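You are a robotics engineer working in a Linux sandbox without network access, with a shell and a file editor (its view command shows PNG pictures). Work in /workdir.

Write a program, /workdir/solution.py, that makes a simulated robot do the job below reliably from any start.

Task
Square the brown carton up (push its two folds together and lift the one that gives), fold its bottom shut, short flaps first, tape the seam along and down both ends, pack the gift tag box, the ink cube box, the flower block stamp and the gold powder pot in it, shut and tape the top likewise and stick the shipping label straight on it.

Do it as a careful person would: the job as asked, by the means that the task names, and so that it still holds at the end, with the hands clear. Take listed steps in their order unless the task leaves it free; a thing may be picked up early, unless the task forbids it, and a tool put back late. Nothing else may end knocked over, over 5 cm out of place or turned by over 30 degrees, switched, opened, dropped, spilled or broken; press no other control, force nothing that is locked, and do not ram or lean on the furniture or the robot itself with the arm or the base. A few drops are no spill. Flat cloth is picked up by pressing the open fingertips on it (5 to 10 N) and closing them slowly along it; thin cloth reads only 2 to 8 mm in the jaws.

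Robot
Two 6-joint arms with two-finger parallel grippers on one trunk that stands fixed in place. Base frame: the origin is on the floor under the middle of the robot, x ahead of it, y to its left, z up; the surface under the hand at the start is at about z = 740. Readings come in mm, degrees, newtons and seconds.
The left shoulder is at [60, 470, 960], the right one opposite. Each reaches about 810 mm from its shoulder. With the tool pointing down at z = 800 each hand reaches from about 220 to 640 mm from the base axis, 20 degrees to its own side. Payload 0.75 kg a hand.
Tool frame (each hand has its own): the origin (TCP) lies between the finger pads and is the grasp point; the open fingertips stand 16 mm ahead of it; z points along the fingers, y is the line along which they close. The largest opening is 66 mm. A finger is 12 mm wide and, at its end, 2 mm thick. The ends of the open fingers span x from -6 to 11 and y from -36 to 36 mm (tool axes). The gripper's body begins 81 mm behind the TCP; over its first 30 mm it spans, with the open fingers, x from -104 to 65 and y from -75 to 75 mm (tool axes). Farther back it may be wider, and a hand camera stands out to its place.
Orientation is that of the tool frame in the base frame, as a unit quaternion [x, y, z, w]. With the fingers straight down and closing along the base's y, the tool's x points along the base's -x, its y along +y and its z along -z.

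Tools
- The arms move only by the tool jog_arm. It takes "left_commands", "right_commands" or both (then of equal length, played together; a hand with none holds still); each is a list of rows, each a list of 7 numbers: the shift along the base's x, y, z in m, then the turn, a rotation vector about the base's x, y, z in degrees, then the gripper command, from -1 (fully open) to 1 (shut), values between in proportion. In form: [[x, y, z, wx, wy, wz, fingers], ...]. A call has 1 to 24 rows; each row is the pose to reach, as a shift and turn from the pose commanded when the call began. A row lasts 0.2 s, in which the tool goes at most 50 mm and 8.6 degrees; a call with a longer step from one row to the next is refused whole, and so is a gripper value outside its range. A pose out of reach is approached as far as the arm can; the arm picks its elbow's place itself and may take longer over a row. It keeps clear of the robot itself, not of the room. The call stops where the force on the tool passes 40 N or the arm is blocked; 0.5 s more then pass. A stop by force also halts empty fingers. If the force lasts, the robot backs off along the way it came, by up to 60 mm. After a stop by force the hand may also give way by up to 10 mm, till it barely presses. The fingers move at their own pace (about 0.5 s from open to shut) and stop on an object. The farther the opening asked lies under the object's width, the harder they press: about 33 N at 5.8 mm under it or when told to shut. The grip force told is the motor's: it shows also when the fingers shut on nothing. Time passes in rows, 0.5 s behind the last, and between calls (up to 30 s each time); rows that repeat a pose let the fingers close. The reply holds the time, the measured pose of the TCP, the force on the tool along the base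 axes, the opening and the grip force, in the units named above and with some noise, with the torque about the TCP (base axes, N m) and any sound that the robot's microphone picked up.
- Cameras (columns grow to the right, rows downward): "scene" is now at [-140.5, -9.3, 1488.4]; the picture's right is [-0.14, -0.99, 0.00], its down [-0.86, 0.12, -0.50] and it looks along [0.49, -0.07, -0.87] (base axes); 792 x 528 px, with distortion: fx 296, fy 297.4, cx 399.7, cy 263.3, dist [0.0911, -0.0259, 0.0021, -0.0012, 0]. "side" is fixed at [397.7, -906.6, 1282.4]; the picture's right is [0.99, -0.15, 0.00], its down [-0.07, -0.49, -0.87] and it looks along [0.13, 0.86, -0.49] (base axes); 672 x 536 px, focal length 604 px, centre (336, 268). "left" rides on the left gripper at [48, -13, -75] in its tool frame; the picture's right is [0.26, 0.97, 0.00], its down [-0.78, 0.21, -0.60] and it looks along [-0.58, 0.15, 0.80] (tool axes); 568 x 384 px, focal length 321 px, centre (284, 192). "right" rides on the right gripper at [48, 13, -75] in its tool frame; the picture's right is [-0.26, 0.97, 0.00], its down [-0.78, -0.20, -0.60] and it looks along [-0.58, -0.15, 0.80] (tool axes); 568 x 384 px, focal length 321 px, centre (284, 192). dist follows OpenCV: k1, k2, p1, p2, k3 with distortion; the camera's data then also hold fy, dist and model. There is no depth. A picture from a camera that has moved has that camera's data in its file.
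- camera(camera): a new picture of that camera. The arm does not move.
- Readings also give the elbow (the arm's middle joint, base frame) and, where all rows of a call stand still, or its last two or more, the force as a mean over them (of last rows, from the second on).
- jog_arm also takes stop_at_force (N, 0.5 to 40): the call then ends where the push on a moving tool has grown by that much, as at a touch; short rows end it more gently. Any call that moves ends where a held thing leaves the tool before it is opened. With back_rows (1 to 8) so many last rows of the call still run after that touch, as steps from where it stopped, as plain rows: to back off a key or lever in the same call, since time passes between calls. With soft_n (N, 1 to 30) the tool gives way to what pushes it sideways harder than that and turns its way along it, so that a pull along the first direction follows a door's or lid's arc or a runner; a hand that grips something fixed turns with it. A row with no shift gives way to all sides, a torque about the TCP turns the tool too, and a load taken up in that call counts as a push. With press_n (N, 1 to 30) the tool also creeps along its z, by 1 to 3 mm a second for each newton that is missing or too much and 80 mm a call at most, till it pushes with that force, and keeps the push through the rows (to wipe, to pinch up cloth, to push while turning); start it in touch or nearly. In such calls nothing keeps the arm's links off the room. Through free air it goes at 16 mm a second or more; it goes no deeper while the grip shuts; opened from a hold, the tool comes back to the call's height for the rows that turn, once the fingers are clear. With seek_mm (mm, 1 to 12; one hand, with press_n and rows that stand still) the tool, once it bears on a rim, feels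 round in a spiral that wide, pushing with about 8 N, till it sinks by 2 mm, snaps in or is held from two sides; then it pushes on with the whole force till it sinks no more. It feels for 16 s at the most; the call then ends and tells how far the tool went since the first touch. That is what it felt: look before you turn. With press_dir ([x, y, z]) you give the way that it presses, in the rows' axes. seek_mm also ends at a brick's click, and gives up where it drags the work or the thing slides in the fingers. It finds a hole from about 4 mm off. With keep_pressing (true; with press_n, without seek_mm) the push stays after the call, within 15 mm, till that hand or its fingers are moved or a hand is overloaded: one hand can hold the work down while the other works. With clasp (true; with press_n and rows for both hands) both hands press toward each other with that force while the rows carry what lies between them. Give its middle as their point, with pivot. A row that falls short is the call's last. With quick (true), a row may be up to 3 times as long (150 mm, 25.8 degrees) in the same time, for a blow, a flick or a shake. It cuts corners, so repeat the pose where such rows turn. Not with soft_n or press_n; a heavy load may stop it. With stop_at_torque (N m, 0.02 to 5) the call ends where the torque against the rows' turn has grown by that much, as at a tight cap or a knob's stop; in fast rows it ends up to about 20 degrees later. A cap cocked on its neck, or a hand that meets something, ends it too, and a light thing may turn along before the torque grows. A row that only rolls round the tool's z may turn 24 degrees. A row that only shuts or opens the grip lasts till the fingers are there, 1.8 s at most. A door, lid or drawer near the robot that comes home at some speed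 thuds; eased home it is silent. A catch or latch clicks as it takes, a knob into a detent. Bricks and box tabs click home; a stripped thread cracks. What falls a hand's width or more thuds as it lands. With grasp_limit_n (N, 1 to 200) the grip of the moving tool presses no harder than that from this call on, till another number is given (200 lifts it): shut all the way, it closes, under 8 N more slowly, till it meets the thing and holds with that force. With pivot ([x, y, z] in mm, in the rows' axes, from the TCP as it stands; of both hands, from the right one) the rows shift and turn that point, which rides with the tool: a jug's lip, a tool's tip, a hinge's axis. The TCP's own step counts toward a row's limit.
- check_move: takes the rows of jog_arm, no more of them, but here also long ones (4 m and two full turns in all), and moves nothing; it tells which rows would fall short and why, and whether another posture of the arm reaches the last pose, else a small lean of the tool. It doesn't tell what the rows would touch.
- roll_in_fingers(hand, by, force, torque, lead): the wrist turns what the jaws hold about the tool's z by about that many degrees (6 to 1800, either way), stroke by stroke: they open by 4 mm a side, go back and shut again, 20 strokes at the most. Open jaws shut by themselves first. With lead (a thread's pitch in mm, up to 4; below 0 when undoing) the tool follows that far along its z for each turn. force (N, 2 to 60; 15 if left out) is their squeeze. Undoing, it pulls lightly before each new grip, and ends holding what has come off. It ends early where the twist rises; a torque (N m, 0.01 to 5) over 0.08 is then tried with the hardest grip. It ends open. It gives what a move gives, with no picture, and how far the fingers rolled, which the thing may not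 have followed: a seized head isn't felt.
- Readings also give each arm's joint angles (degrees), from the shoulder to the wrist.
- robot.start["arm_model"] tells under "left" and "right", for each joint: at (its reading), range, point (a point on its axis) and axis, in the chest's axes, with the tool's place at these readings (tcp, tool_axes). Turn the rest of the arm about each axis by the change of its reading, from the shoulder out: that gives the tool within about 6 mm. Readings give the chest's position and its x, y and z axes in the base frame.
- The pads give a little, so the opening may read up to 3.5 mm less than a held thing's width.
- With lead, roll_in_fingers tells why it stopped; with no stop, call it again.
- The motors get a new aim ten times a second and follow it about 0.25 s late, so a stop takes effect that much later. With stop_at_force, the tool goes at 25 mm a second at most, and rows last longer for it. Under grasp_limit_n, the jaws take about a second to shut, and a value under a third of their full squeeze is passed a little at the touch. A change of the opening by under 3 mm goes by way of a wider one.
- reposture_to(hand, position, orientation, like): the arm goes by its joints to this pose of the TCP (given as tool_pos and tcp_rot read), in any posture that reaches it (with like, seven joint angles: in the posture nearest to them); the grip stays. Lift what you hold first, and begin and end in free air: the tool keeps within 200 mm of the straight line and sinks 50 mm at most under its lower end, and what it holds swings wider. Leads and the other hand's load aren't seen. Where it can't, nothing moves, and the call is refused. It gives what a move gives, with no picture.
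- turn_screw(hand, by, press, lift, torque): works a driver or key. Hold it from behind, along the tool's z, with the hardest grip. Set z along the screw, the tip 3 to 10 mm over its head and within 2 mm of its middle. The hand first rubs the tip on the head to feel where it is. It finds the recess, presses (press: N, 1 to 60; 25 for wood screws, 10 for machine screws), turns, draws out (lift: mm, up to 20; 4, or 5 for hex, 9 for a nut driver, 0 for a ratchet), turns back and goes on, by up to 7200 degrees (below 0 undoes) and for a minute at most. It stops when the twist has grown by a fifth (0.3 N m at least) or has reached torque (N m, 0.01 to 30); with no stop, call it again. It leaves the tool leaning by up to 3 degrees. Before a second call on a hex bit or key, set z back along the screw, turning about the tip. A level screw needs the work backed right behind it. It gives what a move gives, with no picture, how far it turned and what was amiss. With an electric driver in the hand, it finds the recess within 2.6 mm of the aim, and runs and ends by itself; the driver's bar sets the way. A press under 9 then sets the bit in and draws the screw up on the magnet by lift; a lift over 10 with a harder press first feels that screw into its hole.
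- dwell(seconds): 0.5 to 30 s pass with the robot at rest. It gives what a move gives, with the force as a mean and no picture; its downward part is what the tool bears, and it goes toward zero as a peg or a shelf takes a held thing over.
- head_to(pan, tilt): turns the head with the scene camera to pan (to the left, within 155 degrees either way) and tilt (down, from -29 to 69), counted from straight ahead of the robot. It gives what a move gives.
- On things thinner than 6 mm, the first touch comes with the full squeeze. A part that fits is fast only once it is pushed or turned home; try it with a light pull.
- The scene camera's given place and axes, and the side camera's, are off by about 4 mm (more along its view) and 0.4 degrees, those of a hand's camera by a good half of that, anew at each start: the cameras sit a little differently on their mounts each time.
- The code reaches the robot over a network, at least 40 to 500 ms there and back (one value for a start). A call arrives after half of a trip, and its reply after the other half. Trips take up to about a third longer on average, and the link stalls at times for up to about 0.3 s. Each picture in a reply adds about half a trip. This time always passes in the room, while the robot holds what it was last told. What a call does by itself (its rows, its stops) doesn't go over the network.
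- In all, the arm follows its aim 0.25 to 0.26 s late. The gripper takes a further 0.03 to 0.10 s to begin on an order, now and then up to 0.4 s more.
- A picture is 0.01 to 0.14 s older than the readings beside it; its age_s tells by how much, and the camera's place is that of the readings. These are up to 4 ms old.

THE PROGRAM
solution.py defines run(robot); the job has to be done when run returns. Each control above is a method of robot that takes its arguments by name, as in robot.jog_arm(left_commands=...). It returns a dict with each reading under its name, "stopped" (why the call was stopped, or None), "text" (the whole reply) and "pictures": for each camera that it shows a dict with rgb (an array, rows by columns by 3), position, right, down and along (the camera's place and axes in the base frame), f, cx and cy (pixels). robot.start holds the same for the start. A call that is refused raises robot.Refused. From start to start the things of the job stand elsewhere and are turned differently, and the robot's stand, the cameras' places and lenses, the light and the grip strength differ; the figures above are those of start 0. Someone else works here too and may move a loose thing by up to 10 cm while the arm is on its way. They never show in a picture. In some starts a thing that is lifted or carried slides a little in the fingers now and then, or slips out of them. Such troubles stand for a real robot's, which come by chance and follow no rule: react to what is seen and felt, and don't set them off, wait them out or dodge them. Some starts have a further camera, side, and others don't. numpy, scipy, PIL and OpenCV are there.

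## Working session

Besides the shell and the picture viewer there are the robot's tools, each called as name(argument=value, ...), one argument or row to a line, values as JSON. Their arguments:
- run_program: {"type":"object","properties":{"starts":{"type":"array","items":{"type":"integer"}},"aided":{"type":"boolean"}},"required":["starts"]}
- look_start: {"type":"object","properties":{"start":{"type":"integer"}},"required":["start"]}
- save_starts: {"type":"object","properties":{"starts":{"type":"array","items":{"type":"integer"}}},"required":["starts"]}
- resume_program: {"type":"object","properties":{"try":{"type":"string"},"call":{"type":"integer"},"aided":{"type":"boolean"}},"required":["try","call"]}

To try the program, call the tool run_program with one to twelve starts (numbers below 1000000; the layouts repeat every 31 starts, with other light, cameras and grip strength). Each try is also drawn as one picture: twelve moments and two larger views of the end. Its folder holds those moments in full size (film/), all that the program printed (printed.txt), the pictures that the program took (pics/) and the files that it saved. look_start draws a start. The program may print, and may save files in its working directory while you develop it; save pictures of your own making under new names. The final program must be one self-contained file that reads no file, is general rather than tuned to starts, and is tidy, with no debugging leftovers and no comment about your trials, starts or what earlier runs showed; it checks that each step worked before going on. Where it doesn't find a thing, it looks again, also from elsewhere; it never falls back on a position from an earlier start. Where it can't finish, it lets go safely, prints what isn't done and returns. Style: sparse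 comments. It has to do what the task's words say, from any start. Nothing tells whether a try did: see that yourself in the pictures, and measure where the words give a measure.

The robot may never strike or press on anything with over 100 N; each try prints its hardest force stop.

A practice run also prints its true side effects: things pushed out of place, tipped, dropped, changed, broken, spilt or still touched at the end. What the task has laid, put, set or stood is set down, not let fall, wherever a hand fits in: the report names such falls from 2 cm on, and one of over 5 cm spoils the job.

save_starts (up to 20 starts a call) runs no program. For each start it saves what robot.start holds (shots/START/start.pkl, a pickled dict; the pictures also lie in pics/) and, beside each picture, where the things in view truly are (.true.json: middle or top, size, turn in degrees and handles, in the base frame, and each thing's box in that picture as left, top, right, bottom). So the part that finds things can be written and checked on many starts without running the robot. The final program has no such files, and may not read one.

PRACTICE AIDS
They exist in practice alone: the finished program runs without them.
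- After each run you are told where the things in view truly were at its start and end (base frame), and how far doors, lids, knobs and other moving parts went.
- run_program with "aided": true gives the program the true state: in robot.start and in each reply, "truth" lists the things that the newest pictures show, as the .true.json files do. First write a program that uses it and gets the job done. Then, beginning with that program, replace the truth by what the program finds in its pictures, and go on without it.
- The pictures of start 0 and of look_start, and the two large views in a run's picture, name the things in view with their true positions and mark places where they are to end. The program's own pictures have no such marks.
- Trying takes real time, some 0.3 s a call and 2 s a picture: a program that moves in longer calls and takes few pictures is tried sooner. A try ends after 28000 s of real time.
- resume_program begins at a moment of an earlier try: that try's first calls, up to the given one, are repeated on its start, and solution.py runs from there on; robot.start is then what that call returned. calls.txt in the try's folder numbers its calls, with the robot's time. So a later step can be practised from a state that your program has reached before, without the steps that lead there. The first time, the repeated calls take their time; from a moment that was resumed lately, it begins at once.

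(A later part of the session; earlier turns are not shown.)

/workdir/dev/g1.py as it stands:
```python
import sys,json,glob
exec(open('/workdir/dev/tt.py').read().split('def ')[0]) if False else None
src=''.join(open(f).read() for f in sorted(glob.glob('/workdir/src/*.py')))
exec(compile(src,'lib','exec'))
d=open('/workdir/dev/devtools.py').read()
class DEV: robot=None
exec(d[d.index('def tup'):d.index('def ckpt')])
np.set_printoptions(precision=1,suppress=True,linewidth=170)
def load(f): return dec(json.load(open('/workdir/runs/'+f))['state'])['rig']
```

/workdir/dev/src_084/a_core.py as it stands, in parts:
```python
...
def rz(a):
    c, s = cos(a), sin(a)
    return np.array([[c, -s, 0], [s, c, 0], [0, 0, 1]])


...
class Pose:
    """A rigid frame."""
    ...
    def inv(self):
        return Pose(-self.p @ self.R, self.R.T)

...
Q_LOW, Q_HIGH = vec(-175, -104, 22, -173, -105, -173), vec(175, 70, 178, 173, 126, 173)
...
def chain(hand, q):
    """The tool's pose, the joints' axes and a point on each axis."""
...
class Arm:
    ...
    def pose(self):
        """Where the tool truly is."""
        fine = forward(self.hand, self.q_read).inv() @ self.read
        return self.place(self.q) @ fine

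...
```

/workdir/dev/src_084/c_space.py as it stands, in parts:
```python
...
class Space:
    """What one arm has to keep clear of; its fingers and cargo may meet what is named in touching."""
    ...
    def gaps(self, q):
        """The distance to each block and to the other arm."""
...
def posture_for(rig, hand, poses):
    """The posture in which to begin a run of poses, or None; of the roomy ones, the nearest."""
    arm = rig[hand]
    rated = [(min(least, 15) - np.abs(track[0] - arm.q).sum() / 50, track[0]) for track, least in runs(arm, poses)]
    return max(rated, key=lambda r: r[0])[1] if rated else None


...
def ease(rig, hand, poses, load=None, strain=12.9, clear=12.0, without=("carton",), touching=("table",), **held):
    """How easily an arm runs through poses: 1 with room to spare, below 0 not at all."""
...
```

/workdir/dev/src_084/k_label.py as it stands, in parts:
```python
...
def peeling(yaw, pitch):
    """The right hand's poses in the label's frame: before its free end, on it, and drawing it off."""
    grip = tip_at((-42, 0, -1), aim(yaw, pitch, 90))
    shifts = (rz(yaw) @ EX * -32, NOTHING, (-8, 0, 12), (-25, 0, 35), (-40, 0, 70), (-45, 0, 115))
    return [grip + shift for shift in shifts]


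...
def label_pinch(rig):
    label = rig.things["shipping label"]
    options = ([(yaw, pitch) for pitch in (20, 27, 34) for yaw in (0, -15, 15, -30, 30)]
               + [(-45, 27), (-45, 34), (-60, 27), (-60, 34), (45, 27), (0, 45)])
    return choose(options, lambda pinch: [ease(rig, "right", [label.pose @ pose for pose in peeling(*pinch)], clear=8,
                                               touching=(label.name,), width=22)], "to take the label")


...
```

View /workdir/runs/084_start240/film.png

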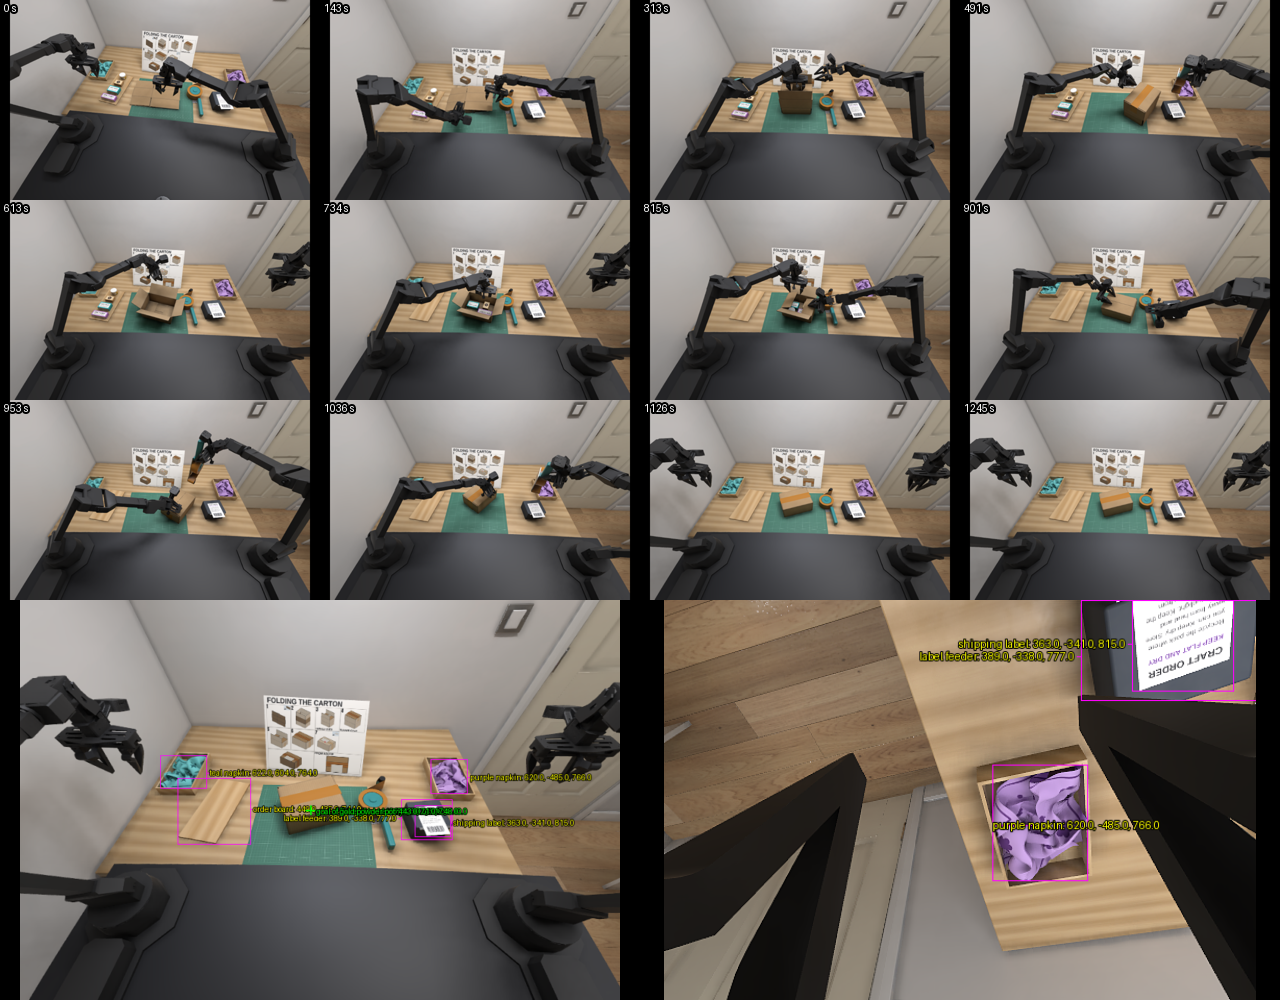

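View /workdir/runs/084_start243/film.png

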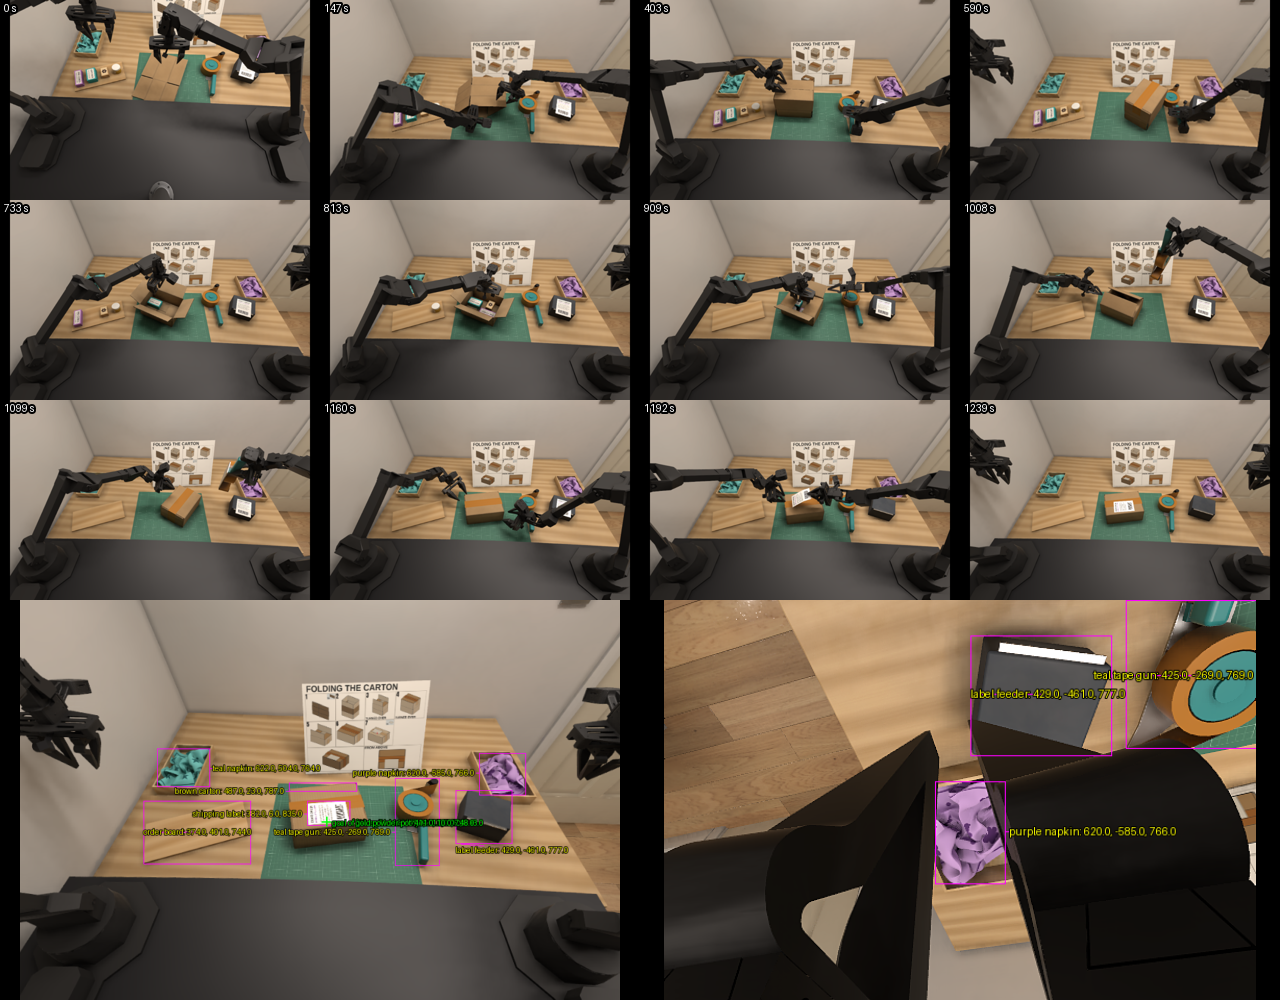

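```bash
cd /workdir && sed -n 470,505p runs/084_start240/calls.txt | cut -c1-120; ls runs/084_start240/ runs/084_start240/film; ls runs/084_start240/pics | tail -24 | grep png; cat dev/crop.py dev/mont.py; cat src/c_space.py
```

```text
470 1083.2 s jog_arm
471 1085.2 s jog_arm
472 1085.3 s camera
473 1089.6 s jog_arm
474 1090.9 s reposture_to
475 1096.3 s jog_arm
476 1100.2 s jog_arm
477 1101.2 s jog_arm
478 1102.2 s jog_arm
479 1103.6 s jog_arm
480 1106.0 s jog_arm
481 1107.7 s jog_arm
482 1110.1 s jog_arm
483 1114.3 s jog_arm
484 1115.2 s reposture_to
485 1120.6 s jog_arm
486 1124.7 s jog_arm
487 1125.5 s reposture_to
488 1125.6 s camera
489 1131.5 s jog_arm
490 1136.3 s jog_arm
491 1137.3 s jog_arm
492 1138.1 s jog_arm
493 1139.5 s jog_arm
494 1142.1 s jog_arm
495 1143.8 s jog_arm
496 1146.2 s jog_arm
497 1147.8 s jog_arm
498 1148.6 s reposture_to
499 1154.0 s jog_arm
500 1158.1 s jog_arm
501 1158.9 s reposture_to
502 1159.0 s camera
503 1165.1 s jog_arm
504 1169.9 s jog_arm
505 1170.9 s jog_arm
runs/084_start240/:
calls.txt
film
film.png
pics
printed.txt
solution.py

runs/084_start240/film:
00_0s.png
01_143s.png
02_313s.png
03_491s.png
04_613s.png
05_734s.png
06_815s.png
07_901s.png
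08_953s.png
09_1036s.png
10_1126s.png
11_1245s.png
444_scene.png
450_scene.png
451_scene.png
477_scene.png
478_scene.png
483_scene.png
486_scene.png
499_scene.png
505_scene.png
521_scene.png
535_scene.png
549_scene.png
import sys,cv2,glob,numpy as np
# crop.py out run x0 y0 x1 y1 zoom cols names...
out,run=sys.argv[1:3]; x0,y0,x1,y1=map(int,sys.argv[3:7]); z=float(sys.argv[7]); cols=int(sys.argv[8]); ims=[]
for n in sys.argv[9:]:
    f=[f for f in glob.glob(f'/workdir/runs/{run}/pics/{n}*') if not f.endswith('json')][0]; im=cv2.imread(f)
    im=cv2.resize(im[y0:y1,x0:x1] if 'scene' in f else im,(int((x1-x0)*z),int((y1-y0)*z)),interpolation=cv2.INTER_CUBIC); cv2.putText(im,n,(5,20),0,0.7,(0,255,255),2); ims.append(im)
while len(ims)%cols: ims.append(np.zeros_like(ims[0]))
cv2.imwrite(out,np.vstack([np.hstack(ims[i:i+cols]) for i in range(0,len(ims),cols)]))
import sys,cv2,numpy as np
ims=[cv2.imread(f) for f in sys.argv[2:]]
ims=[cv2.resize(i,(640,int(640*i.shape[0]/i.shape[1]))) for i in ims if i is not None]
h=max(i.shape[0] for i in ims); ims=[cv2.copyMakeBorder(i,0,h-i.shape[0],0,0,0) for i in ims]
while len(ims)%2: ims.append(np.zeros_like(ims[0]))
cv2.imwrite(sys.argv[1],np.vstack([np.hstack(ims[i:i+2]) for i in range(0,len(ims),2)]))
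# ---------------------------------------------------------------- keeping clear

def block(pose, low, high):
    """A box given by two corners in a frame, as (frame of its middle, half sizes)."""
    low, high = vec(*low), vec(*high)
    return Pose(pose((low + high) / 2), pose.R), np.abs(high - low) / 2


def own_stand():
    """The robot's platform and the feet of its arms."""
    feet = [block(Pose(SHOULDER[h], rz(a)), (-85, -35, -130), (85, 35, 40)) for h in HANDS for a in range(0, 180, 45)]
    return [block(WORLD, (-300, -700, 600), (175, 700, 835))] + feet


def hand_balls(hand, width, cargo):
    """Balls (x, y, z, radius) in the tool frame that cover the cargo, the fingers and then the hand's body."""
    balls = [] if cargo is None else list(cargo)
    for z in (13, 4, -8, -22, -38, -55, -72):
        radius = min(2.5 + (16 - z) * 0.16, 12)
        spread = min(6 + (16 - z) * 0.3, 27) - radius
        balls += [(1.5 + a * spread, b * (width / 2 + radius - 1), z, radius) for a in (-1, 1) for b in (-1, 1)]
    balls += [(x, y, -97, 16) for x in (-8, 10) for y in np.linspace(-61, 61, 7)]
    s = SIDE[hand]
    balls += [(52, 13 * s, -92, 15), (32, 13 * s, -100, 10), (-10, 0, -135, 29), (-5, 0, -168, 29), (0, 0, -200, 33),
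              (-55, 0, -138, 17), (-88, -6, -126, 26), (-88, 6, -126, 26)]
    return np.array(balls, float)


BODY = 22


def arm_balls(arm, q, local):
    tool, _, points = chain(arm.hand, q)
    forearm = points[3] + np.linspace(0.12, 1, 9)[:, None] * (points[2] - points[3])
    return arm.base(np.r_[tool(local[:, :3]), forearm]), np.r_[local[:, 3], 38, 40, 38, np.full(6, 30.0)]


def obstacles(rig, without):
    """(name, frame, half sizes) of each block of the room and of the things."""
    return [(name, *part) for name, thing in rig.things.items() if name not in without
            for part in (thing if isinstance(thing, list) else thing.blocks())]


class Space:
    """What one arm has to keep clear of; its fingers and cargo may meet what is named in touching."""

    def __init__(self, rig, hand, without=(), touching=(), other=True, width=66, cargo=None):
        self.hand, self.arm = hand, rig[hand]
        self.local = hand_balls(hand, width, self.arm.cargo if cargo is None else cargo)
        self.names, frames, halves = zip(*obstacles(rig, without))
        self.axes, self.middles = np.array([f.R for f in frames]), np.array([f.p @ f.R for f in frames])
        self.halves = np.array(halves)
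        self.allowed = np.outer(np.isin(self.names, touching), np.arange(len(self.local) + 9) < len(self.local) - BODY)
        mate = rig[HANDS[hand == "left"]]
        self.other = arm_balls(mate, mate.q, hand_balls(mate.hand, mate.width, mate.cargo)) if other else None

    def gaps(self, q):
        """The distance to each block and to the other arm."""
        centres, radii = arm_balls(self.arm, q, self.local)
        out = np.abs(centres @ self.axes - self.middles[:, None]) - self.halves[:, None]
        gaps = np.linalg.norm(np.maximum(out, 0), axis=2) + np.minimum(out.max(2), 0) - radii
        gaps = np.where(self.allowed, 999, gaps).min(1)
        if self.other is None:
            return gaps
        return np.r_[gaps, (cdist(centres, self.other[0]) - radii[:, None] - self.other[1]).min()]

    def detour(self, q, other, rng):
        """Random joint angles near q: with the hand drawn back and up, or some joints on their way to other."""
        if rng.random() < 0.4:
            return q + ((other - q) * rng.random(6) + rng.normal(vec(0, -12, -8, 0, 0, 0), 14)) * rng.uniform(0.2, 1)
        pose = forward(self.hand, q)
        shift = (-pose.R[:, 2] * rng.uniform(0, 90) + EZ * rng.uniform(0, 90) + rng.normal(0, 20, 3)
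                 + unit(SHOULDER[self.hand] - pose.p) * rng.uniform(0, 70))
        via = inverse(self.hand, pose + shift * rng.uniform(0.3, 1), q)
        if via is not None and rng.random() < 0.4:
            via[3:] += (other - via)[3:] * rng.random(3)
        return via

    def route(self, start, goal, margin=25.0):
        """Joint angles to pass through; the margin shrinks near ends that are themselves close to something."""
        ends = [(q, self.gaps(q)) for q in (start, goal)]

        def free(a, b):
            way = joint_line(corners(a, b), 14)
            for q in way[np.argsort(-np.arange(len(way)) * 0.618 % 1)]:
                need = np.min([g - 2 + 0.15 * np.abs((q - e) * LEVER).sum() for e, g in ends], axis=0)
                if (self.gaps(q) < np.minimum(need, margin)).any():
                    return False
            return True

        if free(start, goal):
            return [goal]
        rng = np.random.default_rng(0)
        trees = [[[start]], [[goal]]]
        for attempt in range(1500):
            if attempt % 300 == 299:
                margin = max(margin * 0.7, 8)
            side = int(len(trees[0]) > len(trees[1])) if rng.random() < 0.7 else rng.integers(2)
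            path = trees[side][rng.integers(len(trees[side]))]
            via = self.detour(path[-1], (goal, start)[side], rng)
            if via is None or abs(via[4]) < 15 or room(via) < 6 or not free(path[-1], via):
                continue
            trees[side].append(path + [via])
            for mate in sorted(trees[1 - side], key=lambda p: len(p) + rng.random())[:4] + trees[1 - side][-2:]:
                if free(via, mate[-1]):
                    whole = path + [via] + mate[::-1]
                    whole = whole[::-1] if side else whole
                    short = [start]
                    while len(whole) > 1:
                        whole = whole[next(i for i in range(len(whole) - 1, 0, -1)
                                           if i == 1 or free(whole[0], whole[i])):]
                        short.append(whole[0])
                    return short[1:]
        raise Failed(f"no free way for the {self.hand} arm")


LEVER = vec(7, 6, 5, 2, 3, 1)


def corners(a, b):
    """From joint angles a to b; where the wrist passes through straight, the other joints wait."""
    if a[4] * b[4] > 0:
        return [a, b]
    middle = a + (b - a) * a[4] / (a[4] - b[4])
    return [a] + [middle + np.eye(6)[4] * 14 * np.sign(end[4]) for end in (a, b)] + [b]


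def joint_line(way, step):
    out = []
    for a, b in zip(way, way[1:]):
        count = int(max(np.abs((b - a) * LEVER).sum() / step, np.abs(b - a).max() / 8)) + 1
        out += [a + (b - a) * t for t in np.arange(1, count + 1) / count]
    return np.array(out)


def follow(hand, q, poses):
    """The joint angles along straight moves through poses, and the least room to limits and wrist flips."""
    track, least = [q], room(q)
    for a, b in zip(poses, poses[1:]):
        far, angle = a.apart(b)
        count = int(max(far / 20, angle / 8)) + 1
        for t in np.arange(1, count + 1) / count:
            q = inverse(hand, a.towards(b, t), track[-1])
            if q is None:
                return track, -1
            least = min(least, room(q), 35 - np.abs(q - track[-1]).max(), abs(q[4]) + 2)
            track.append(q)
    return track, least


def runs(arm, poses):
    """The ways in which an arm can follow poses."""
    poses = [arm.base.inv() @ pose for pose in poses]
    found = (follow(arm.hand, q, poses) for q in postures(arm.hand, poses[0]))
    return (run for run in found if run[1] > 1)


def posture_for(rig, hand, poses):
    """The posture in which to begin a run of poses, or None; of the roomy ones, the nearest."""
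    arm = rig[hand]
    rated = [(min(least, 15) - np.abs(track[0] - arm.q).sum() / 50, track[0]) for track, least in runs(arm, poses)]
    return max(rated, key=lambda r: r[0])[1] if rated else None


def travel(rig, hand, *poses, grip=None, margin=25.0):
    """Goes through free air to the first pose, in a posture that suits the poses after it."""
    arm = rig[hand]
    goal = posture_for(rig, hand, poses)
    require(goal is not None, f"the {hand} arm does not reach {np.round(poses[0].p)}")
    grip = arm.grip if grip is None else grip
    route = [arm.goal] + Space(rig, hand, width=max(arm.width, 33 * (1 - grip))).route(arm.goal, goal, margin)
    arm.trim = np.zeros(6)
    way = route[:1] + [q for a, b in zip(route, route[1:]) for q in corners(a, b)[1:]]
    for i, leg in enumerate(list(leg) for _, leg in itertools.groupby(way, lambda q: q[4] > 0)):
        if i:
            try:
                rig.swing(hand, arm.place(leg[0]), leg[0])
            except rig.robot.Refused:
                leg.insert(0, arm.goal)
        rig.play({hand: [(q, grip, NOTHING) for q in joint_line(leg, 55)]}, 1)
    if arm.adrift or np.abs(arm.q - goal).max() > 30:
        with contextlib.suppress(rig.robot.Refused):
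            rig.swing(hand, poses[0], goal)
    require(arm.pose.apart(poses[0])[0] < 35, f"the {hand} arm did not arrive")


def park(rig, *hands):
    for hand in hands:
        if rig[hand].target.apart(rest_pose(hand))[0] > 5:
            travel(rig, hand, rest_pose(hand))


# ---------------------------------------------------------------- choosing among ways

def ease(rig, hand, poses, load=None, strain=12.9, clear=12.0, without=("carton",), touching=("table",), **held):
    """How easily an arm runs through poses: 1 with room to spare, below 0 not at all."""
    best, space = -1, None
    for track, least in runs(rig[hand], poses):
        space = space or Space(rig, hand, without, touching, False, **held)
        track = track[::2] + track[-1:]
        gap = min(space.gaps(q).min() for q in track)
        torque = max(abs(weight_torque(hand, q, load)[1]) for q in track)
        best = max(best, min(least / 12, (gap + 3) / (clear + 3), (strain - torque) / 1.2))
        if best >= 1:
            break
    return best


def easiest(rig, hand, way, styles):
    """The rating and the style of the first way that is easy for an arm, else of the easiest."""
    rated = []
    for style in styles:
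        rated.append((ease(rig, hand, way(style)), style))
        if rated[-1][0] > 0.7:
            break
    return max(rated, key=lambda pair: pair[0])


def choose(options, rate, purpose):
    """The first option whose ratings all reach 1, else the one whose worst rating is best."""
    best, chosen = 0, None
    for option in options:
        least = 1
        for rating in rate(option):
            least = min(least, rating)
            if least <= best:
                break
        else:
            best, chosen = least, option
            if best == 1:
                break
    require(chosen is not None, f"there is no room {purpose}")
    return chosen


def spots(x, y, z, yaws, reach=130, step=20):
    """Level frames round a favourite place; the nearer ones and the first yaws come first."""
    offsets = np.arange(-(reach // step), reach // step + 1) * step
    ranked = sorted((np.hypot(a, b) + 2 * abs(yaw - yaws[0]), a, b, yaw) for a in offsets for b in offsets
                    for yaw in yaws if np.hypot(a, b) <= reach)
    return [Pose((x + a, y + b, z), rz(yaw)) for _, a, b, yaw in ranked]


def footprints(rig, *without):
    """Points round the foot of all that stands on the table."""
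    return np.concatenate([pose(rectangle(*half[:2], 0, 12)[:, 0])
                           for _, pose, half in obstacles(rig, ("table", "carton") + without)])


def floor_gap(points, pose, half):
    """How far a level rectangle keeps from the points."""
    out = np.abs(pose.local(points)[..., :2]) - half
    return (np.linalg.norm(np.maximum(out, 0), axis=-1) + np.minimum(out.max(-1), 0)).min(-1)


def overhang(rig, pose, half):
    """How far a level rectangle sticks out over the mat's near rim."""
    return -MAT[0] - rig.mat.local(pose(rectangle(*half, 0)[:, 0]))[:, 0].min()
```

```bash
cd /workdir && ls -d runs/*_start{23,54,85,116,147,178,209} 2>/dev/null; for d in runs/083_start147 runs/076_start209; do echo == $d; grep -n "peel" -A22 $d/printed.txt | cut -c1-190 | head -40; done; sed -n '/^class Rig/,$p' src/a_core.py
```

```text
runs/069_start54
runs/070_start85
runs/071_start116
runs/072_start147
runs/076_start209
== runs/083_start147
== runs/076_start209
class Rig:
    """The robot in true coordinates."""

    def __init__(self, robot):
        self.robot = robot
        self.troubles = (Failed, robot.Refused, ValueError, cv2.error)
        self.arms = {h: Arm(h, robot.start) for h in HANDS}
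        self.head = WORLD
        self.mat = None
        self.things, self.tints, self.heard = {"room": own_stand()}, {}, ""

    def __getitem__(self, hand):
        return self.arms[hand]

    def call(self, name, **args):
        reply = getattr(self.robot, name)(**args)
        if "left_tool_pos" in reply:
            for arm in self.arms.values():
                arm.update(reply)
        self.heard += "".join(line for line in reply["text"].splitlines() if line.startswith("heard"))
        return reply

    def look(self, name):
        view = View(self.call("camera", camera=name)["pictures"][name], self.tints.get(name))
        view.name, self.tints[name] = name, view.tint
        if name == "scene":
            view.pose = view.pose @ self.head
        else:
            arm = self[name]
            view.on_tool = arm.read.inv() @ view.pose
            view.pose = arm.pose @ view.on_tool @ arm.mount
        return view

    def move(self, *stops, speed=25.0, spin=6.0, hold=1, **options):
        """Straight moves through stops, each {hand: pose or (pose, grip, push)}; mm and degrees a row."""
        hands = [h for h in HANDS if any(h in stop for stop in stops)]
        tracks = {h: [(self[h].goal, self[h].grip, self[h].push)] for h in hands}
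        for stop in stops:
            legs, rows = {}, 1
            for h in hands:
                q, grip, push = tracks[h][-1]
                given = stop[h] if isinstance(stop.get(h), tuple) else (stop.get(h),)
                pose, new_grip, new_push = (given + (None, None))[:3]
                if new_push is None:
                    new_push = push if pose is None else NOTHING
                start = self[h].place(q)
                legs[h] = (start, pose or start, grip if new_grip is None else new_grip, push, new_push)
                far, angle = start.apart(legs[h][1])
                rows = max(rows, far / speed, angle / spin, np.linalg.norm(new_push - push) / 6)
            rows = int(np.ceil(rows - 1e-3))
            for h, (start, end, grip, push, new_push) in legs.items():
                for t in np.arange(1, rows + 1) / rows:
                    q = self[h].solve(start.towards(end, t), tracks[h][-1][0])
                    tracks[h].append((q, grip, push + (new_push - push) * t))
        self.play({h: track[1:] for h, track in tracks.items()}, hold, **options)

    def play(self, tracks, hold, **options):
        """Sends rows of (true joint angles, grip, push)."""
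        plans = {h: self[h].plan(track) for h, track in tracks.items()}
        rows, before = [], {h: self[h].command for h in tracks}
        for i in range(len(next(iter(tracks.values())))):
            steps = [before[h].apart(plans[h][i][0]) for h in tracks]
            parts = int(max(max(far / 49, angle / 8.4) for far, angle in steps)) + 1
            for t in np.arange(1, parts + 1) / parts:
                rows.append({h: (before[h].towards(plans[h][i][0], t), plans[h][i][1], *tracks[h][i]) for h in tracks})
            before = {h: plans[h][i][0] for h in tracks}
        rows += rows[-1:] * hold
        while rows:
            count = 0
            while count < min(24, len(rows)) and all(self[h].command.apart(rows[count][h][0])[1] < 170 for h in tracks):
                count += 1
            batch, rows = rows[:count], rows[count:]
            commands = {}
            for h in tracks:
                origin = self[h].command
                commands[h + "_commands"] = [
                    [*map(float, (row[h][0].p - origin.p) / 1000), *map(float, turn_of(row[h][0].R @ origin.R.T)),
                     float(row[h][3])] for row in batch]
            reply = self.call("jog_arm", **commands, **options)
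            for h in tracks:
                arm = self[h]
                arm.command, arm.way, arm.goal, arm.grip, arm.push = batch[-1][h]
            if reply["stopped"]:
                for arm in self.arms.values():
                    arm.halted()
                raise Stopped(f"a move was stopped: {reply['stopped']}")
            if "out of reach" in reply["text"]:
                self.fell_short(tracks, reply["text"])

    def fell_short(self, hands, text):
        """A few millimetres do not matter; the next free move takes them out."""
        misses = np.array(re.findall(r"short by ([\d.]+) mm and ([\d.]+) degrees", text), float)
        for h in hands:
            self[h].adrift = True
        if not len(misses) or (misses > (8, 3)).any():
            for h in hands:
                self[h].halted()
            raise Stopped("a move fell short")

    def go(self, hand, *poses, grip=None, push=None, **options):
        self.move(*[{hand: (pose, grip, push)} for pose in poses], **options)

    def jaws(self, hand, grip, rows=3, **options):
        self.move({hand: (None, grip)}, hold=rows, **options)

    def settle(self, *hands, within=2.0, tries=2):
        """In free air, takes out what is left between where the hands are and where they should be."""
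        for _ in range(tries):
            off = [h for h in hands if self[h].pose.apart(self[h].target)[0] > within]
            if not off:
                break
            for h in off:
                arm = self[h]
                error = arm.goal - arm.q
                back = (error * arm.way < 0) & (np.abs(error) > 0.15)
                arm.trim = np.clip(arm.trim + 0.7 * error, -2.5, 2.5)
                arm.way = np.where(back, 0.7 * np.sign(error), arm.way)
            self.play({h: [(self[h].goal, self[h].grip, NOTHING)] for h in off}, 1)

    def swing(self, hand, pose, near=None):
        """Goes by the joints, in free air."""
        arm = self[hand]
        q = arm.solve(pose, near)
        arm.trim, arm.push = np.zeros(6), NOTHING
        way = np.clip(q - arm.q, -1, 1)
        motors = arm.motor_angles(q, way)
        command = forward(hand, motors)
        reply = self.call("reposture_to", hand=hand, position=list(map(float, command.p)),
                          orientation=list(map(float, Rotation.from_matrix(command.R).as_quat())),
                          like=list(map(float, np.insert(motors, 2, 0))))
        arm.command, arm.goal, arm.way, arm.adrift = command, q, way, False
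        if reply["stopped"]:
            arm.halted()
            raise Stopped(f"a move was stopped: {reply['stopped']}")


def opening(mm):
    """The gripper command for an opening."""
    return float(np.clip(1 - mm / 33.0, -1, 1))


def tip_at(p, R, finger=0):
    """The tool pose that has the middle of the fingertips at p, or the tip of one open finger."""
    return Pose(vec(*p) - R @ (TIP + EY * 34 * finger), R)

grep: runs/083_start147/printed.txt: No such file or directory
```

```bash
cd /workdir && ls runs/076_start209 | grep -v "^v" | head -40; tail -40 runs/076_start209/printed.txt | cut -c1-230; sed -n '/^def room/,/^class Rig/p' src/a_core.py; cat dev/devtools.py | sed -n 1,80p
```

```text
calls.txt
ck_0.json
ck_1.json
ck_10.json
ck_11.json
ck_12.json
ck_13.json
ck_14.json
ck_2.json
ck_3.json
ck_4.json
ck_5.json
ck_6.json
ck_7.json
ck_8.json
ck_9.json
ck_t100.json
ck_t109.json
ck_t113.json
ck_t123.json
ck_t133.json
ck_t142.json
ck_t148.json
ck_t163.json
ck_t165.json
ck_t175.json
ck_t179.json
ck_t205.json
ck_t211.json
ck_t214.json
ck_t230.json
ck_t238.json
ck_t245.json
ck_t250.json
ck_t254.json
ck_t269.json
ck_t287.json
ck_t306.json
ck_t325.json
ck_t336.json
def room(q):
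    """Degrees left to the nearest joint limit."""
    return min((q - Q_LOW).min(), (Q_HIGH - q).min())


def inverse(hand, pose, near=None):
    found = postures(hand, pose)
    if near is None:
        found = found[:1]
    if not found:
        return None
    q = found[0] if near is None else min(found, key=lambda q: np.abs(q - near).sum())
    return q if room(q) > 0 else None


def weight_torque(hand, q, load=None):
    """Gravity's torque on each joint; load is (kg, point in the tool frame)."""
    tool, axes, points = chain(hand, q)
    base, elbow, wrist = points[0], points[2], points[3]
    masses = [(0.8, (base + 2 * elbow) / 3, 2), (0.4, 0.6 * elbow + 0.4 * wrist, 3),
              (0.4, 0.2 * elbow + 0.8 * wrist, 4), (0.9, tool(0, 0, -110), 6), (0.15, tool(-80, 0, -100), 6)]
    if load:
        masses.append((load[0], tool(load[1]), 6))
    torque = np.zeros(6)
    for kg, place, joints in masses:
        d = place - points[:joints]
        torque[:joints] += kg * 0.00981 * (d[:, 0] * axes[:joints, 1] - d[:, 1] * axes[:joints, 0])
    return torque


class Arm:
    """One arm's calibration, and the commands that make up for its sag and friction."""

    def __init__(self, hand, reading):
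        self.hand = hand
        self.offset = np.zeros(6)
        self.base = self.mount = WORLD
        self.load = self.cargo = self.held = self.hold = None
        self.grip, self.push, self.contact = OPEN, NOTHING, TIP
        self.pinching = self.adrift = False
        self.way = np.zeros(6)
        self.trim = np.zeros(6)
        self.update(reading)
        self.command = self.read
        self.goal = self.q

    def update(self, reading):
        h = self.hand
        self.read = Pose(reading[h + "_tool_pos"], Rotation.from_quat(reading[h + "_tcp_rot"]).as_matrix())
        self.q_read = np.array(reading[h + "_joint angles"], float)[[0, 1, 3, 4, 5, 6]]
        self.width = reading[h + "_gripper_width"]

    @property
    def q(self):
        return self.q_read + self.offset + FLEX * weight_torque(self.hand, self.q_read, self.load)

    @property
    def pose(self):
        """Where the tool truly is."""
        fine = forward(self.hand, self.q_read).inv() @ self.read
        return self.place(self.q) @ fine

    @property
    def tip(self):
        return self.pose(TIP)

    @property
    def target(self):
        """Where the tool was last meant to go."""
        return self.place(self.goal)

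    def place(self, q):
        return self.base @ forward(self.hand, q)

    def solve(self, pose, near):
        q = inverse(self.hand, self.base.inv() @ pose, near)
        require(q is not None, f"the {self.hand} arm does not reach {np.round(pose.p)}")
        return q

    def motor_angles(self, q, way, push=NOTHING):
        g = weight_torque(self.hand, q, self.load)
        tool, axes, points = chain(self.hand, q)
        effort = (axes * np.cross(tool(self.contact) - points, push)).sum(1) / 1000
        return (q - self.offset - (SAG + FLEX) * g + way * (FRICTION + LOAD_FRICTION * np.abs(g))
                + COMPLIANCE * effort + self.trim)

    def release(self):
        """Forgets what the hand held, and returns it."""
        thing, self.held, self.cargo, self.load = self.held, None, None, None
        self.contact, self.pinching = TIP, False
        return thing

    def halted(self):
        """After a stop the robot commands about the pose that keeps the arm where it is."""
        self.adrift = True
        self.goal, self.way, self.trim, self.push = self.q, np.zeros(6), np.zeros(6), NOTHING
        self.command = forward(self.hand, self.motor_angles(self.q, self.way))

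    def plan(self, track):
        """The command poses and friction directions for a run of (true joint angles, grip, push)."""
        way, before, out = self.way, self.goal, []
        for q, _, push in track:
            way = np.clip(way + (q - before) / 0.08, -1, 1)
            out.append((forward(self.hand, self.motor_angles(q, way, push)), way))
            before = q
        return out


class Rig:
# ---- development only
import pickle, json, time, base64, traceback
np.set_printoptions(precision=1, suppress=True, linewidth=170)
_T0 = time.time()
class DEV: calls=0; t=0; truth={}; n=0; robot=None
def log(*a):
    with open('log.txt', 'a') as f: print(f'[{DEV.calls} {DEV.t:.0f}s]', *a, file=f)
_call = Rig.call
def _dcall(self, name, **args):
    try: r = _call(self, name, **args)
    except Exception as e:
        log('REFUSED', name, e); raise
    if name != 'check_move': DEV.calls += 1
    DEV.t = r.get('t', DEV.t)
    if r.get('truth') is not None: DEV.truth = {t['name'].replace('brown carton ', ''): t for t in r['truth']}
    if name != 'camera':
        for l in r['text'].split('\n'):
            k = l.split(':')[0]
            if not (k.startswith(('left_', 'right_', 'chest', 'head pan')) or k == 't' or 'joints allow' in k): log('  text:', l[:260])
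    return r
Rig.call = _dcall
_upd = Arm.update
DEV.ff={}
def _dupd(self, r): _upd(self, r); DEV.ff[self.hand]=r.get(self.hand+'_finger_force'); self.force = np.array(r[self.hand + "_contact_force"], float)
Arm.update = _dupd
def _hit(self, uv, z):
    d = self.local_rays(uv) @ self.pose.R.T
    return self.pose.p + d * ((z - self.pose.p[2]) / d[..., 2])[..., None]
View.hit = _hit
_look = Rig.look
def _dlook(self, name):
    if DRY: return
    v = _look(self, name); w = copy.copy(v); del w.smooth, w.green, w.brown
    d = dict(w.__dict__); d['pose'] = (v.pose.p, v.pose.R); d.pop('on_tool', None); d['truth'] = DEV.truth
    d['arms'] = {h: (self[h].pose.p, self[h].pose.R, self[h].width, self[h].q) for h in HANDS}
    if self.mat is not None: d['mat'] = (self.mat.p, self.mat.R)
    pickle.dump(d, open(f'v{DEV.calls:03d}_{name}.pkl', 'wb')); cv2.imwrite(f'v{DEV.calls:03d}_{name}.jpg', v.rgb[:, :, ::-1], [1, 92])
    return v
Rig.look = _dlook
def side(rig):
    try: p = rig.call('camera', camera='side')['pictures']['side']
    except Exception: return
    cv2.imwrite(f'v{DEV.calls:03d}_side.jpg', p['rgb'][:, :, ::-1], [1, 92])
def st(rig, h):
    a = rig[h]; return f"{h[0]} p{a.pose.p} err{a.pose.p-a.target.p} {turn_of(a.pose.R@a.target.R.T)} F{a.force} w{a.width}"
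def tr(*names):
    out = []
    for n, t in DEV.truth.items():
        if names and not any(k in n for k in names): continue
        out.append(f"{n}={t['now']:.0f}" if 'now' in t else f"{n}@{t.get('centre', t.get('top'))} y{t.get('yaw')} t{t.get('tilt')}")
    return '; '.join(out)
def enc(o):
    if isinstance(o, np.ndarray): return {'__a': o.tolist()}
    if isinstance(o, (np.floating, np.integer, np.bool_)): return o.item()
    if isinstance(o, dict): return {'__d': [[k, enc(v)] for k, v in o.items()]}
    if isinstance(o, tuple): return {'__t': [enc(v) for v in o]}
    if isinstance(o, list): return [enc(v) for v in o]
    if o is DEV.robot: return {'__r': 0}
    if isinstance(o, (View, type)): return None
    if hasattr(o, '__dict__'): return {'__o': type(o).__name__, 'v': enc(o.__dict__)}
    return o
def tup(k): return tuple(map(tup,k)) if isinstance(k,list) else k
def dec(o):
    if isinstance(o, list): return [dec(v) for v in o]
    if not isinstance(o, dict): return o
    if '__a' in o: return np.array(o['__a'])
    if '__d' in o: return {tup(k): dec(v) for k, v in o['__d']}
    if '__t' in o: return tuple(dec(v) for v in o['__t'])
    if '__r' in o: return DEV.robot
    x = object.__new__(globals()[o['__o']]); x.__dict__.update(dec(o['v']))
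    return x
def ckpt(name, state):
    json.dump({'calls': DEV.calls, 't': DEV.t, 'state': enc(state)}, open(f'ck_{name}.json', 'w')); log('CKPT', name, 'real', round(time.time() - _T0))
def restore(robot):
    DEV.robot = robot
    if RESUME is None: return None
    r = json.loads(RESUME); DEV.calls, DEV.t = r['calls'], r['t']; S=dec(r['state']); S['rig'].troubles=(Failed, robot.Refused, ValueError, cv2.error)
    return S
DRY=False
def er(rig,h):
```

```bash
cd /workdir && cat src/i_tape.py | sed -n '/^def return_gun/,/^def /p'; sed -n '/^def pull/,/^def /p;/^def shift/,/^def /p' src/*.py; grep -n "to pull the carton" src/*.py
```

```text
def return_gun(rig):
    arm = rig["right"]
    gun = arm.held or rig.things["tape gun"]
    if arm.held is None and (gun.pose.apart(gun.home)[0] > 25 or gun.pose.apart(gun.home)[1] > 12):
        take_gun(rig)
        rig.go("right", arm.target + EZ * 110, speed=15)
    if arm.held is not None:
        clear_gun_place(rig, gun)
        put_down(rig, "right", gun.home, opening(44))
    gun.home = None


def shift(rig, ends, rate_end):
    """Carries the carton just over the table."""
    def route(start, tilt, end):
        return [(start, tilt)] + [(start.towards(end, t) + EZ * 4, tilt) for t in (0, 0.33, 0.66, 1)] + [(end, tilt)]

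    carry(rig, [(U,) for U in ends], route, rate_end, [(12, 0, skew) for skew in (0, 12, 22)])
    track(rig)


def turn_over(rig):
src/i_tape.py:231:                            "to pull the carton")
```

```bash
cd /workdir && sed -n 200,275p src/i_tape.py; grep -n "CKPT 13" -A24 runs/076_start209/log.txt | cut -c1-230; cat > dev/t240.py <<'E'
exec(open('g1.py').read())
rig=load('076_start209/ck_13.json')
l=rig.things['shipping label']; print(l.pose.p,l.pose.yaw, Q_LOW,Q_HIGH)
arm=rig['right']
def amp(q):
    tool,axes,points=chain('right',q)
    J=np.r_[np.cross(axes,(tool.p-points)/1000).T,axes.T]
    M=np.linalg.inv(J.T)[:3]
    return np.linalg.norm(M,axis=0)
for P in (l.pose,Pose((366,-341,815),rz(7))):
  l.pose=P
  print('chosen',label_pinch(rig))
  for pinch in [(y,p) for p in (20,27,34) for y in (0,-15,15,-30,30)]:
    poses=[l.pose@p for p in peeling(*pinch)]
    e=ease(rig,'right',poses,clear=8,touching=(l.name,),width=22)
    q=posture_for(rig,'right',poses)
    if q is None: print(pinch,'none'); continue
    sp=Space(rig,'right',width=22); g=sp.gaps(q); i=g[:-1].argmin()
    tool,axes,pts=chain('right',q)
    print(pinch,round(e,2),q,'wrist',pts[3],sp.names[i],round(g[i]),amp(q))
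E
cd dev && python3 t240.py
```

```text
        take_gun(rig)
        box.site = box.pose if box.taped else taping_site(rig)
        rig.go("right", arm.target + EZ * 110, speed=15)
    travel(rig, "right", *[box.site @ rolling(*p) @ arm.hold for p in WHOLE_WAY])
    if not box.taped:
        drag_to_site(rig)
    lay_tape(rig)
    view, U = rig.look("scene"), track(rig).pose
    seam = tape_tint(view, U + EZ * TOP, np.arange(-95, 91, 5.0)) > 0.2
    end = tape_tint(view, U @ Pose((-BOX_HALF[0], 0, TOP), ry(90)), np.arange(14, 31, 4.0)) > 0.12
    box.taped, box.firmer = seam.sum() > 16, 0 if end.all() else box.firmer + 4
    require(box.taped and (~seam).sum() < 2, "the tape does not cover the seam")
    require(end.all(), "the tape does not go down the carton's end")


def clear_gun_place(rig, gun):
    """The left hand pulls the carton away from where the gun belongs, and from where the gripper's body will be."""
    box = rig.things["carton"]
    home = np.concatenate([(gun.home @ pose)(rectangle(*half[:2], 0, 12)[:, 0]) for pose, half in gun.solids()]
                          + [(gun.home @ rig["right"].hold)(rectangle(20, 70, -97, 12)[:, 0])])
    for _ in range(6):
        U = box.pose
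        if floor_gap(home, U, BOX_HALF) > 18:
            return
        goal = unit(U.R.T @ vec(440 - U.p[0], 150, 0))
        strokes = []
        for s in sorted((0, 20, 35, 50, 60), key=lambda s: -unit([-s, WIDTH + 7, 0]) @ goal):
            way = U.R @ unit([-s, WIDTH + 7, 0])
            far = next((d for d in range(0, 85, 5) if floor_gap(home, U + way * d, BOX_HALF) > 34), 85)
            strokes.append((hooking(U, s, far), U + way * far))
        poses, end = choose(strokes, lambda stroke: [1.5 * ease(rig, "left", stroke[0], strain=13.6)],
                            "to pull the carton")
        travel(rig, "left", *poses, grip=SHUT, margin=12)
        rig.go("left", *poses[1:], speed=10)
        box.pose = end
        track(rig, reach=35)
    raise Failed("the tape gun's place could not be cleared")


def return_gun(rig):
    arm = rig["right"]
    gun = arm.held or rig.things["tape gun"]
    if arm.held is None and (gun.pose.apart(gun.home)[0] > 25 or gun.pose.apart(gun.home)[1] > 12):
        take_gun(rig)
        rig.go("right", arm.target + EZ * 110, speed=15)
    if arm.held is not None:
        clear_gun_place(rig, gun)
        put_down(rig, "right", gun.home, opening(44))
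    gun.home = None


[ 367.1 -343.8  815. ] 6.371148745726766 [-175. -104.   22. -173. -105. -173.] [175.  70. 178. 173. 126. 173.]
chosen (-60, 27)
(0, 20) -1 [ 71.   39.4 168.   58.8 -83.1 114.6] wrist [  92.1 -376.7  887.6] room -25 [10.1  8.3  3.4  8.8  5.9  7.7]
(-15, 20) -1 [ 78.1  31.9 157.9  83.3 -70.8 100.3] wrist [  92.7 -315.4  887.5] shipping label -33 [6.3 6.  3.4 6.5 1.3 6.4]
(15, 20) none
(-30, 20) -1 [ 77.1  30.8 146.4 101.7 -70.5  87. ] wrist [ 109.1 -256.3  887.4] shipping label -35 [4.6 4.6 3.6 4.8 1.  4.9]
(30, 20) none
(0, 27) -1 [ 65.7  27.5 169.5  53.6 -72.4 105.2] wrist [ 102.6 -375.5  911.8] room -26 [9.7 8.8 3.4 9.  5.8 7.8]
(-15, 27) -1 [ 74.3  23.5 159.4  81.5 -63.4  93.2] wrist [ 103.1 -316.9  911.7] shipping label -31 [6.3 6.2 3.4 7.  1.  7. ]
(15, 27) none
(-30, 27) -1 [ 74.3  24.3 148.1 101.8 -64.3  81.5] wrist [ 118.7 -260.5  911.6] shipping label -39 [4.6 4.8 3.6 5.  1.2 5.3]
(30, 27) -1 [ -8.8  30.4 172.4 -39.8 -79.9  73.8] wrist [ 146.1 -483.3  911.9] room -32 [11.5 10.1  3.4 10.   8.4  7.6]
(0, 34) -1 [ 59.8  15.4 169.6  51.  -59.   94.6] wrist [ 115.9 -374.   934.5] room -24 [9.  8.9 3.4 9.6 5.7 8.2]
(-15, 34) -1 [ 69.6  15.4 160.   81.4 -55.2  84.4] wrist [ 116.3 -318.9  934.4] shipping label -27 [6.2 6.3 3.4 7.6 1.1 7.7]
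(15, 34) -1 [ 31.4  18.1 175.    9.  -68.8  92.4] wrist [ 129.7 -427.4  934.6] room -39 [12.2 11.7  3.3 10.9 11.8  3.6]
(-30, 34) -1 [ 70.8  18.  149.1 102.8 -58.   74.7] wrist [ 131.  -265.8  934.3] shipping label -36 [4.6 4.9 3.5 5.3 1.5 5.7]
(30, 34) -1 [ -3.1  16.2 172.2 143.6  62.6 -96.1] wrist [ 156.9 -475.3  934.6] room -21 [10.3 10.   3.4 10.1  8.3  7. ]
chosen (-60, 27)
(0, 20) -1 [ 71.4  39.5 168.   58.6 -83.3 114.7] wrist [  91.3 -376.9  887.6] room -25 [10.2  8.3  3.4  8.8  6.   7.7]
(-15, 20) -1 [ 78.6  32.  158.   83.1 -70.9 100.4] wrist [  91.2 -315.6  887.5] shipping label -33 [6.3 6.  3.4 6.6 1.3 6.4]
(15, 20) none
(-30, 20) -1 [ 77.6  30.8 146.5 101.6 -70.5  87.1] wrist [ 107.  -256.3  887.4] shipping label -35 [4.6 4.6 3.6 4.8 1.  4.9]
(30, 20) none
(0, 27) -1 [ 66.1  27.5 169.6  53.3 -72.5 105.3] wrist [ 101.8 -375.6  911.8] room -27 [9.7 8.9 3.4 9.  5.9 7.8]
(-15, 27) -1 [ 74.8  23.5 159.5  81.3 -63.4  93.3] wrist [ 101.7 -317.   911.7] shipping label -31 [6.3 6.2 3.4 7.  1.  7. ]
(15, 27) none
(-30, 27) -1 [ 74.9  24.3 148.2 101.6 -64.3  81.6] wrist [ 116.7 -260.4  911.6] shipping label -39 [4.6 4.8 3.6 5.1 1.1 5.3]
(30, 27) -1 [ -8.5  30.4 172.3 -40.2 -79.7  73.7] wrist [ 146.5 -482.9  911.9] room -31 [11.4 10.1  3.4 10.   8.4  7.6]
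(0, 34) -1 [ 60.2  15.4 169.6  50.7 -59.1  94.6] wrist [ 115.1 -374.   934.5] room -24 [9.  8.9 3.4 9.7 5.8 8.2]
(-15, 34) -1 [ 70.   15.4 160.1  81.2 -55.2  84.5] wrist [ 114.9 -318.9  934.4] shipping label -27 [6.2 6.3 3.4 7.7 1.1 7.8]
(15, 34) -1 [ 31.7  18.1 175.    8.6 -68.9  92.3] wrist [ 129.5 -427.2  934.6] room -39 [12.2 11.7  3.3 10.9 11.8  3.5]
(-30, 34) -1 [ 71.3  18.  149.2 102.7 -57.9  74.8] wrist [ 129.  -265.6  934.3] shipping label -36 [4.6 4.9 3.5 5.3 1.5 5.7]
(30, 34) -1 [ -2.8  16.2 172.2 143.3  62.5 -96.1] wrist [ 157.2 -474.8  934.6] room -21 [10.3 10.   3.4 10.1  8.2  7. ]
```

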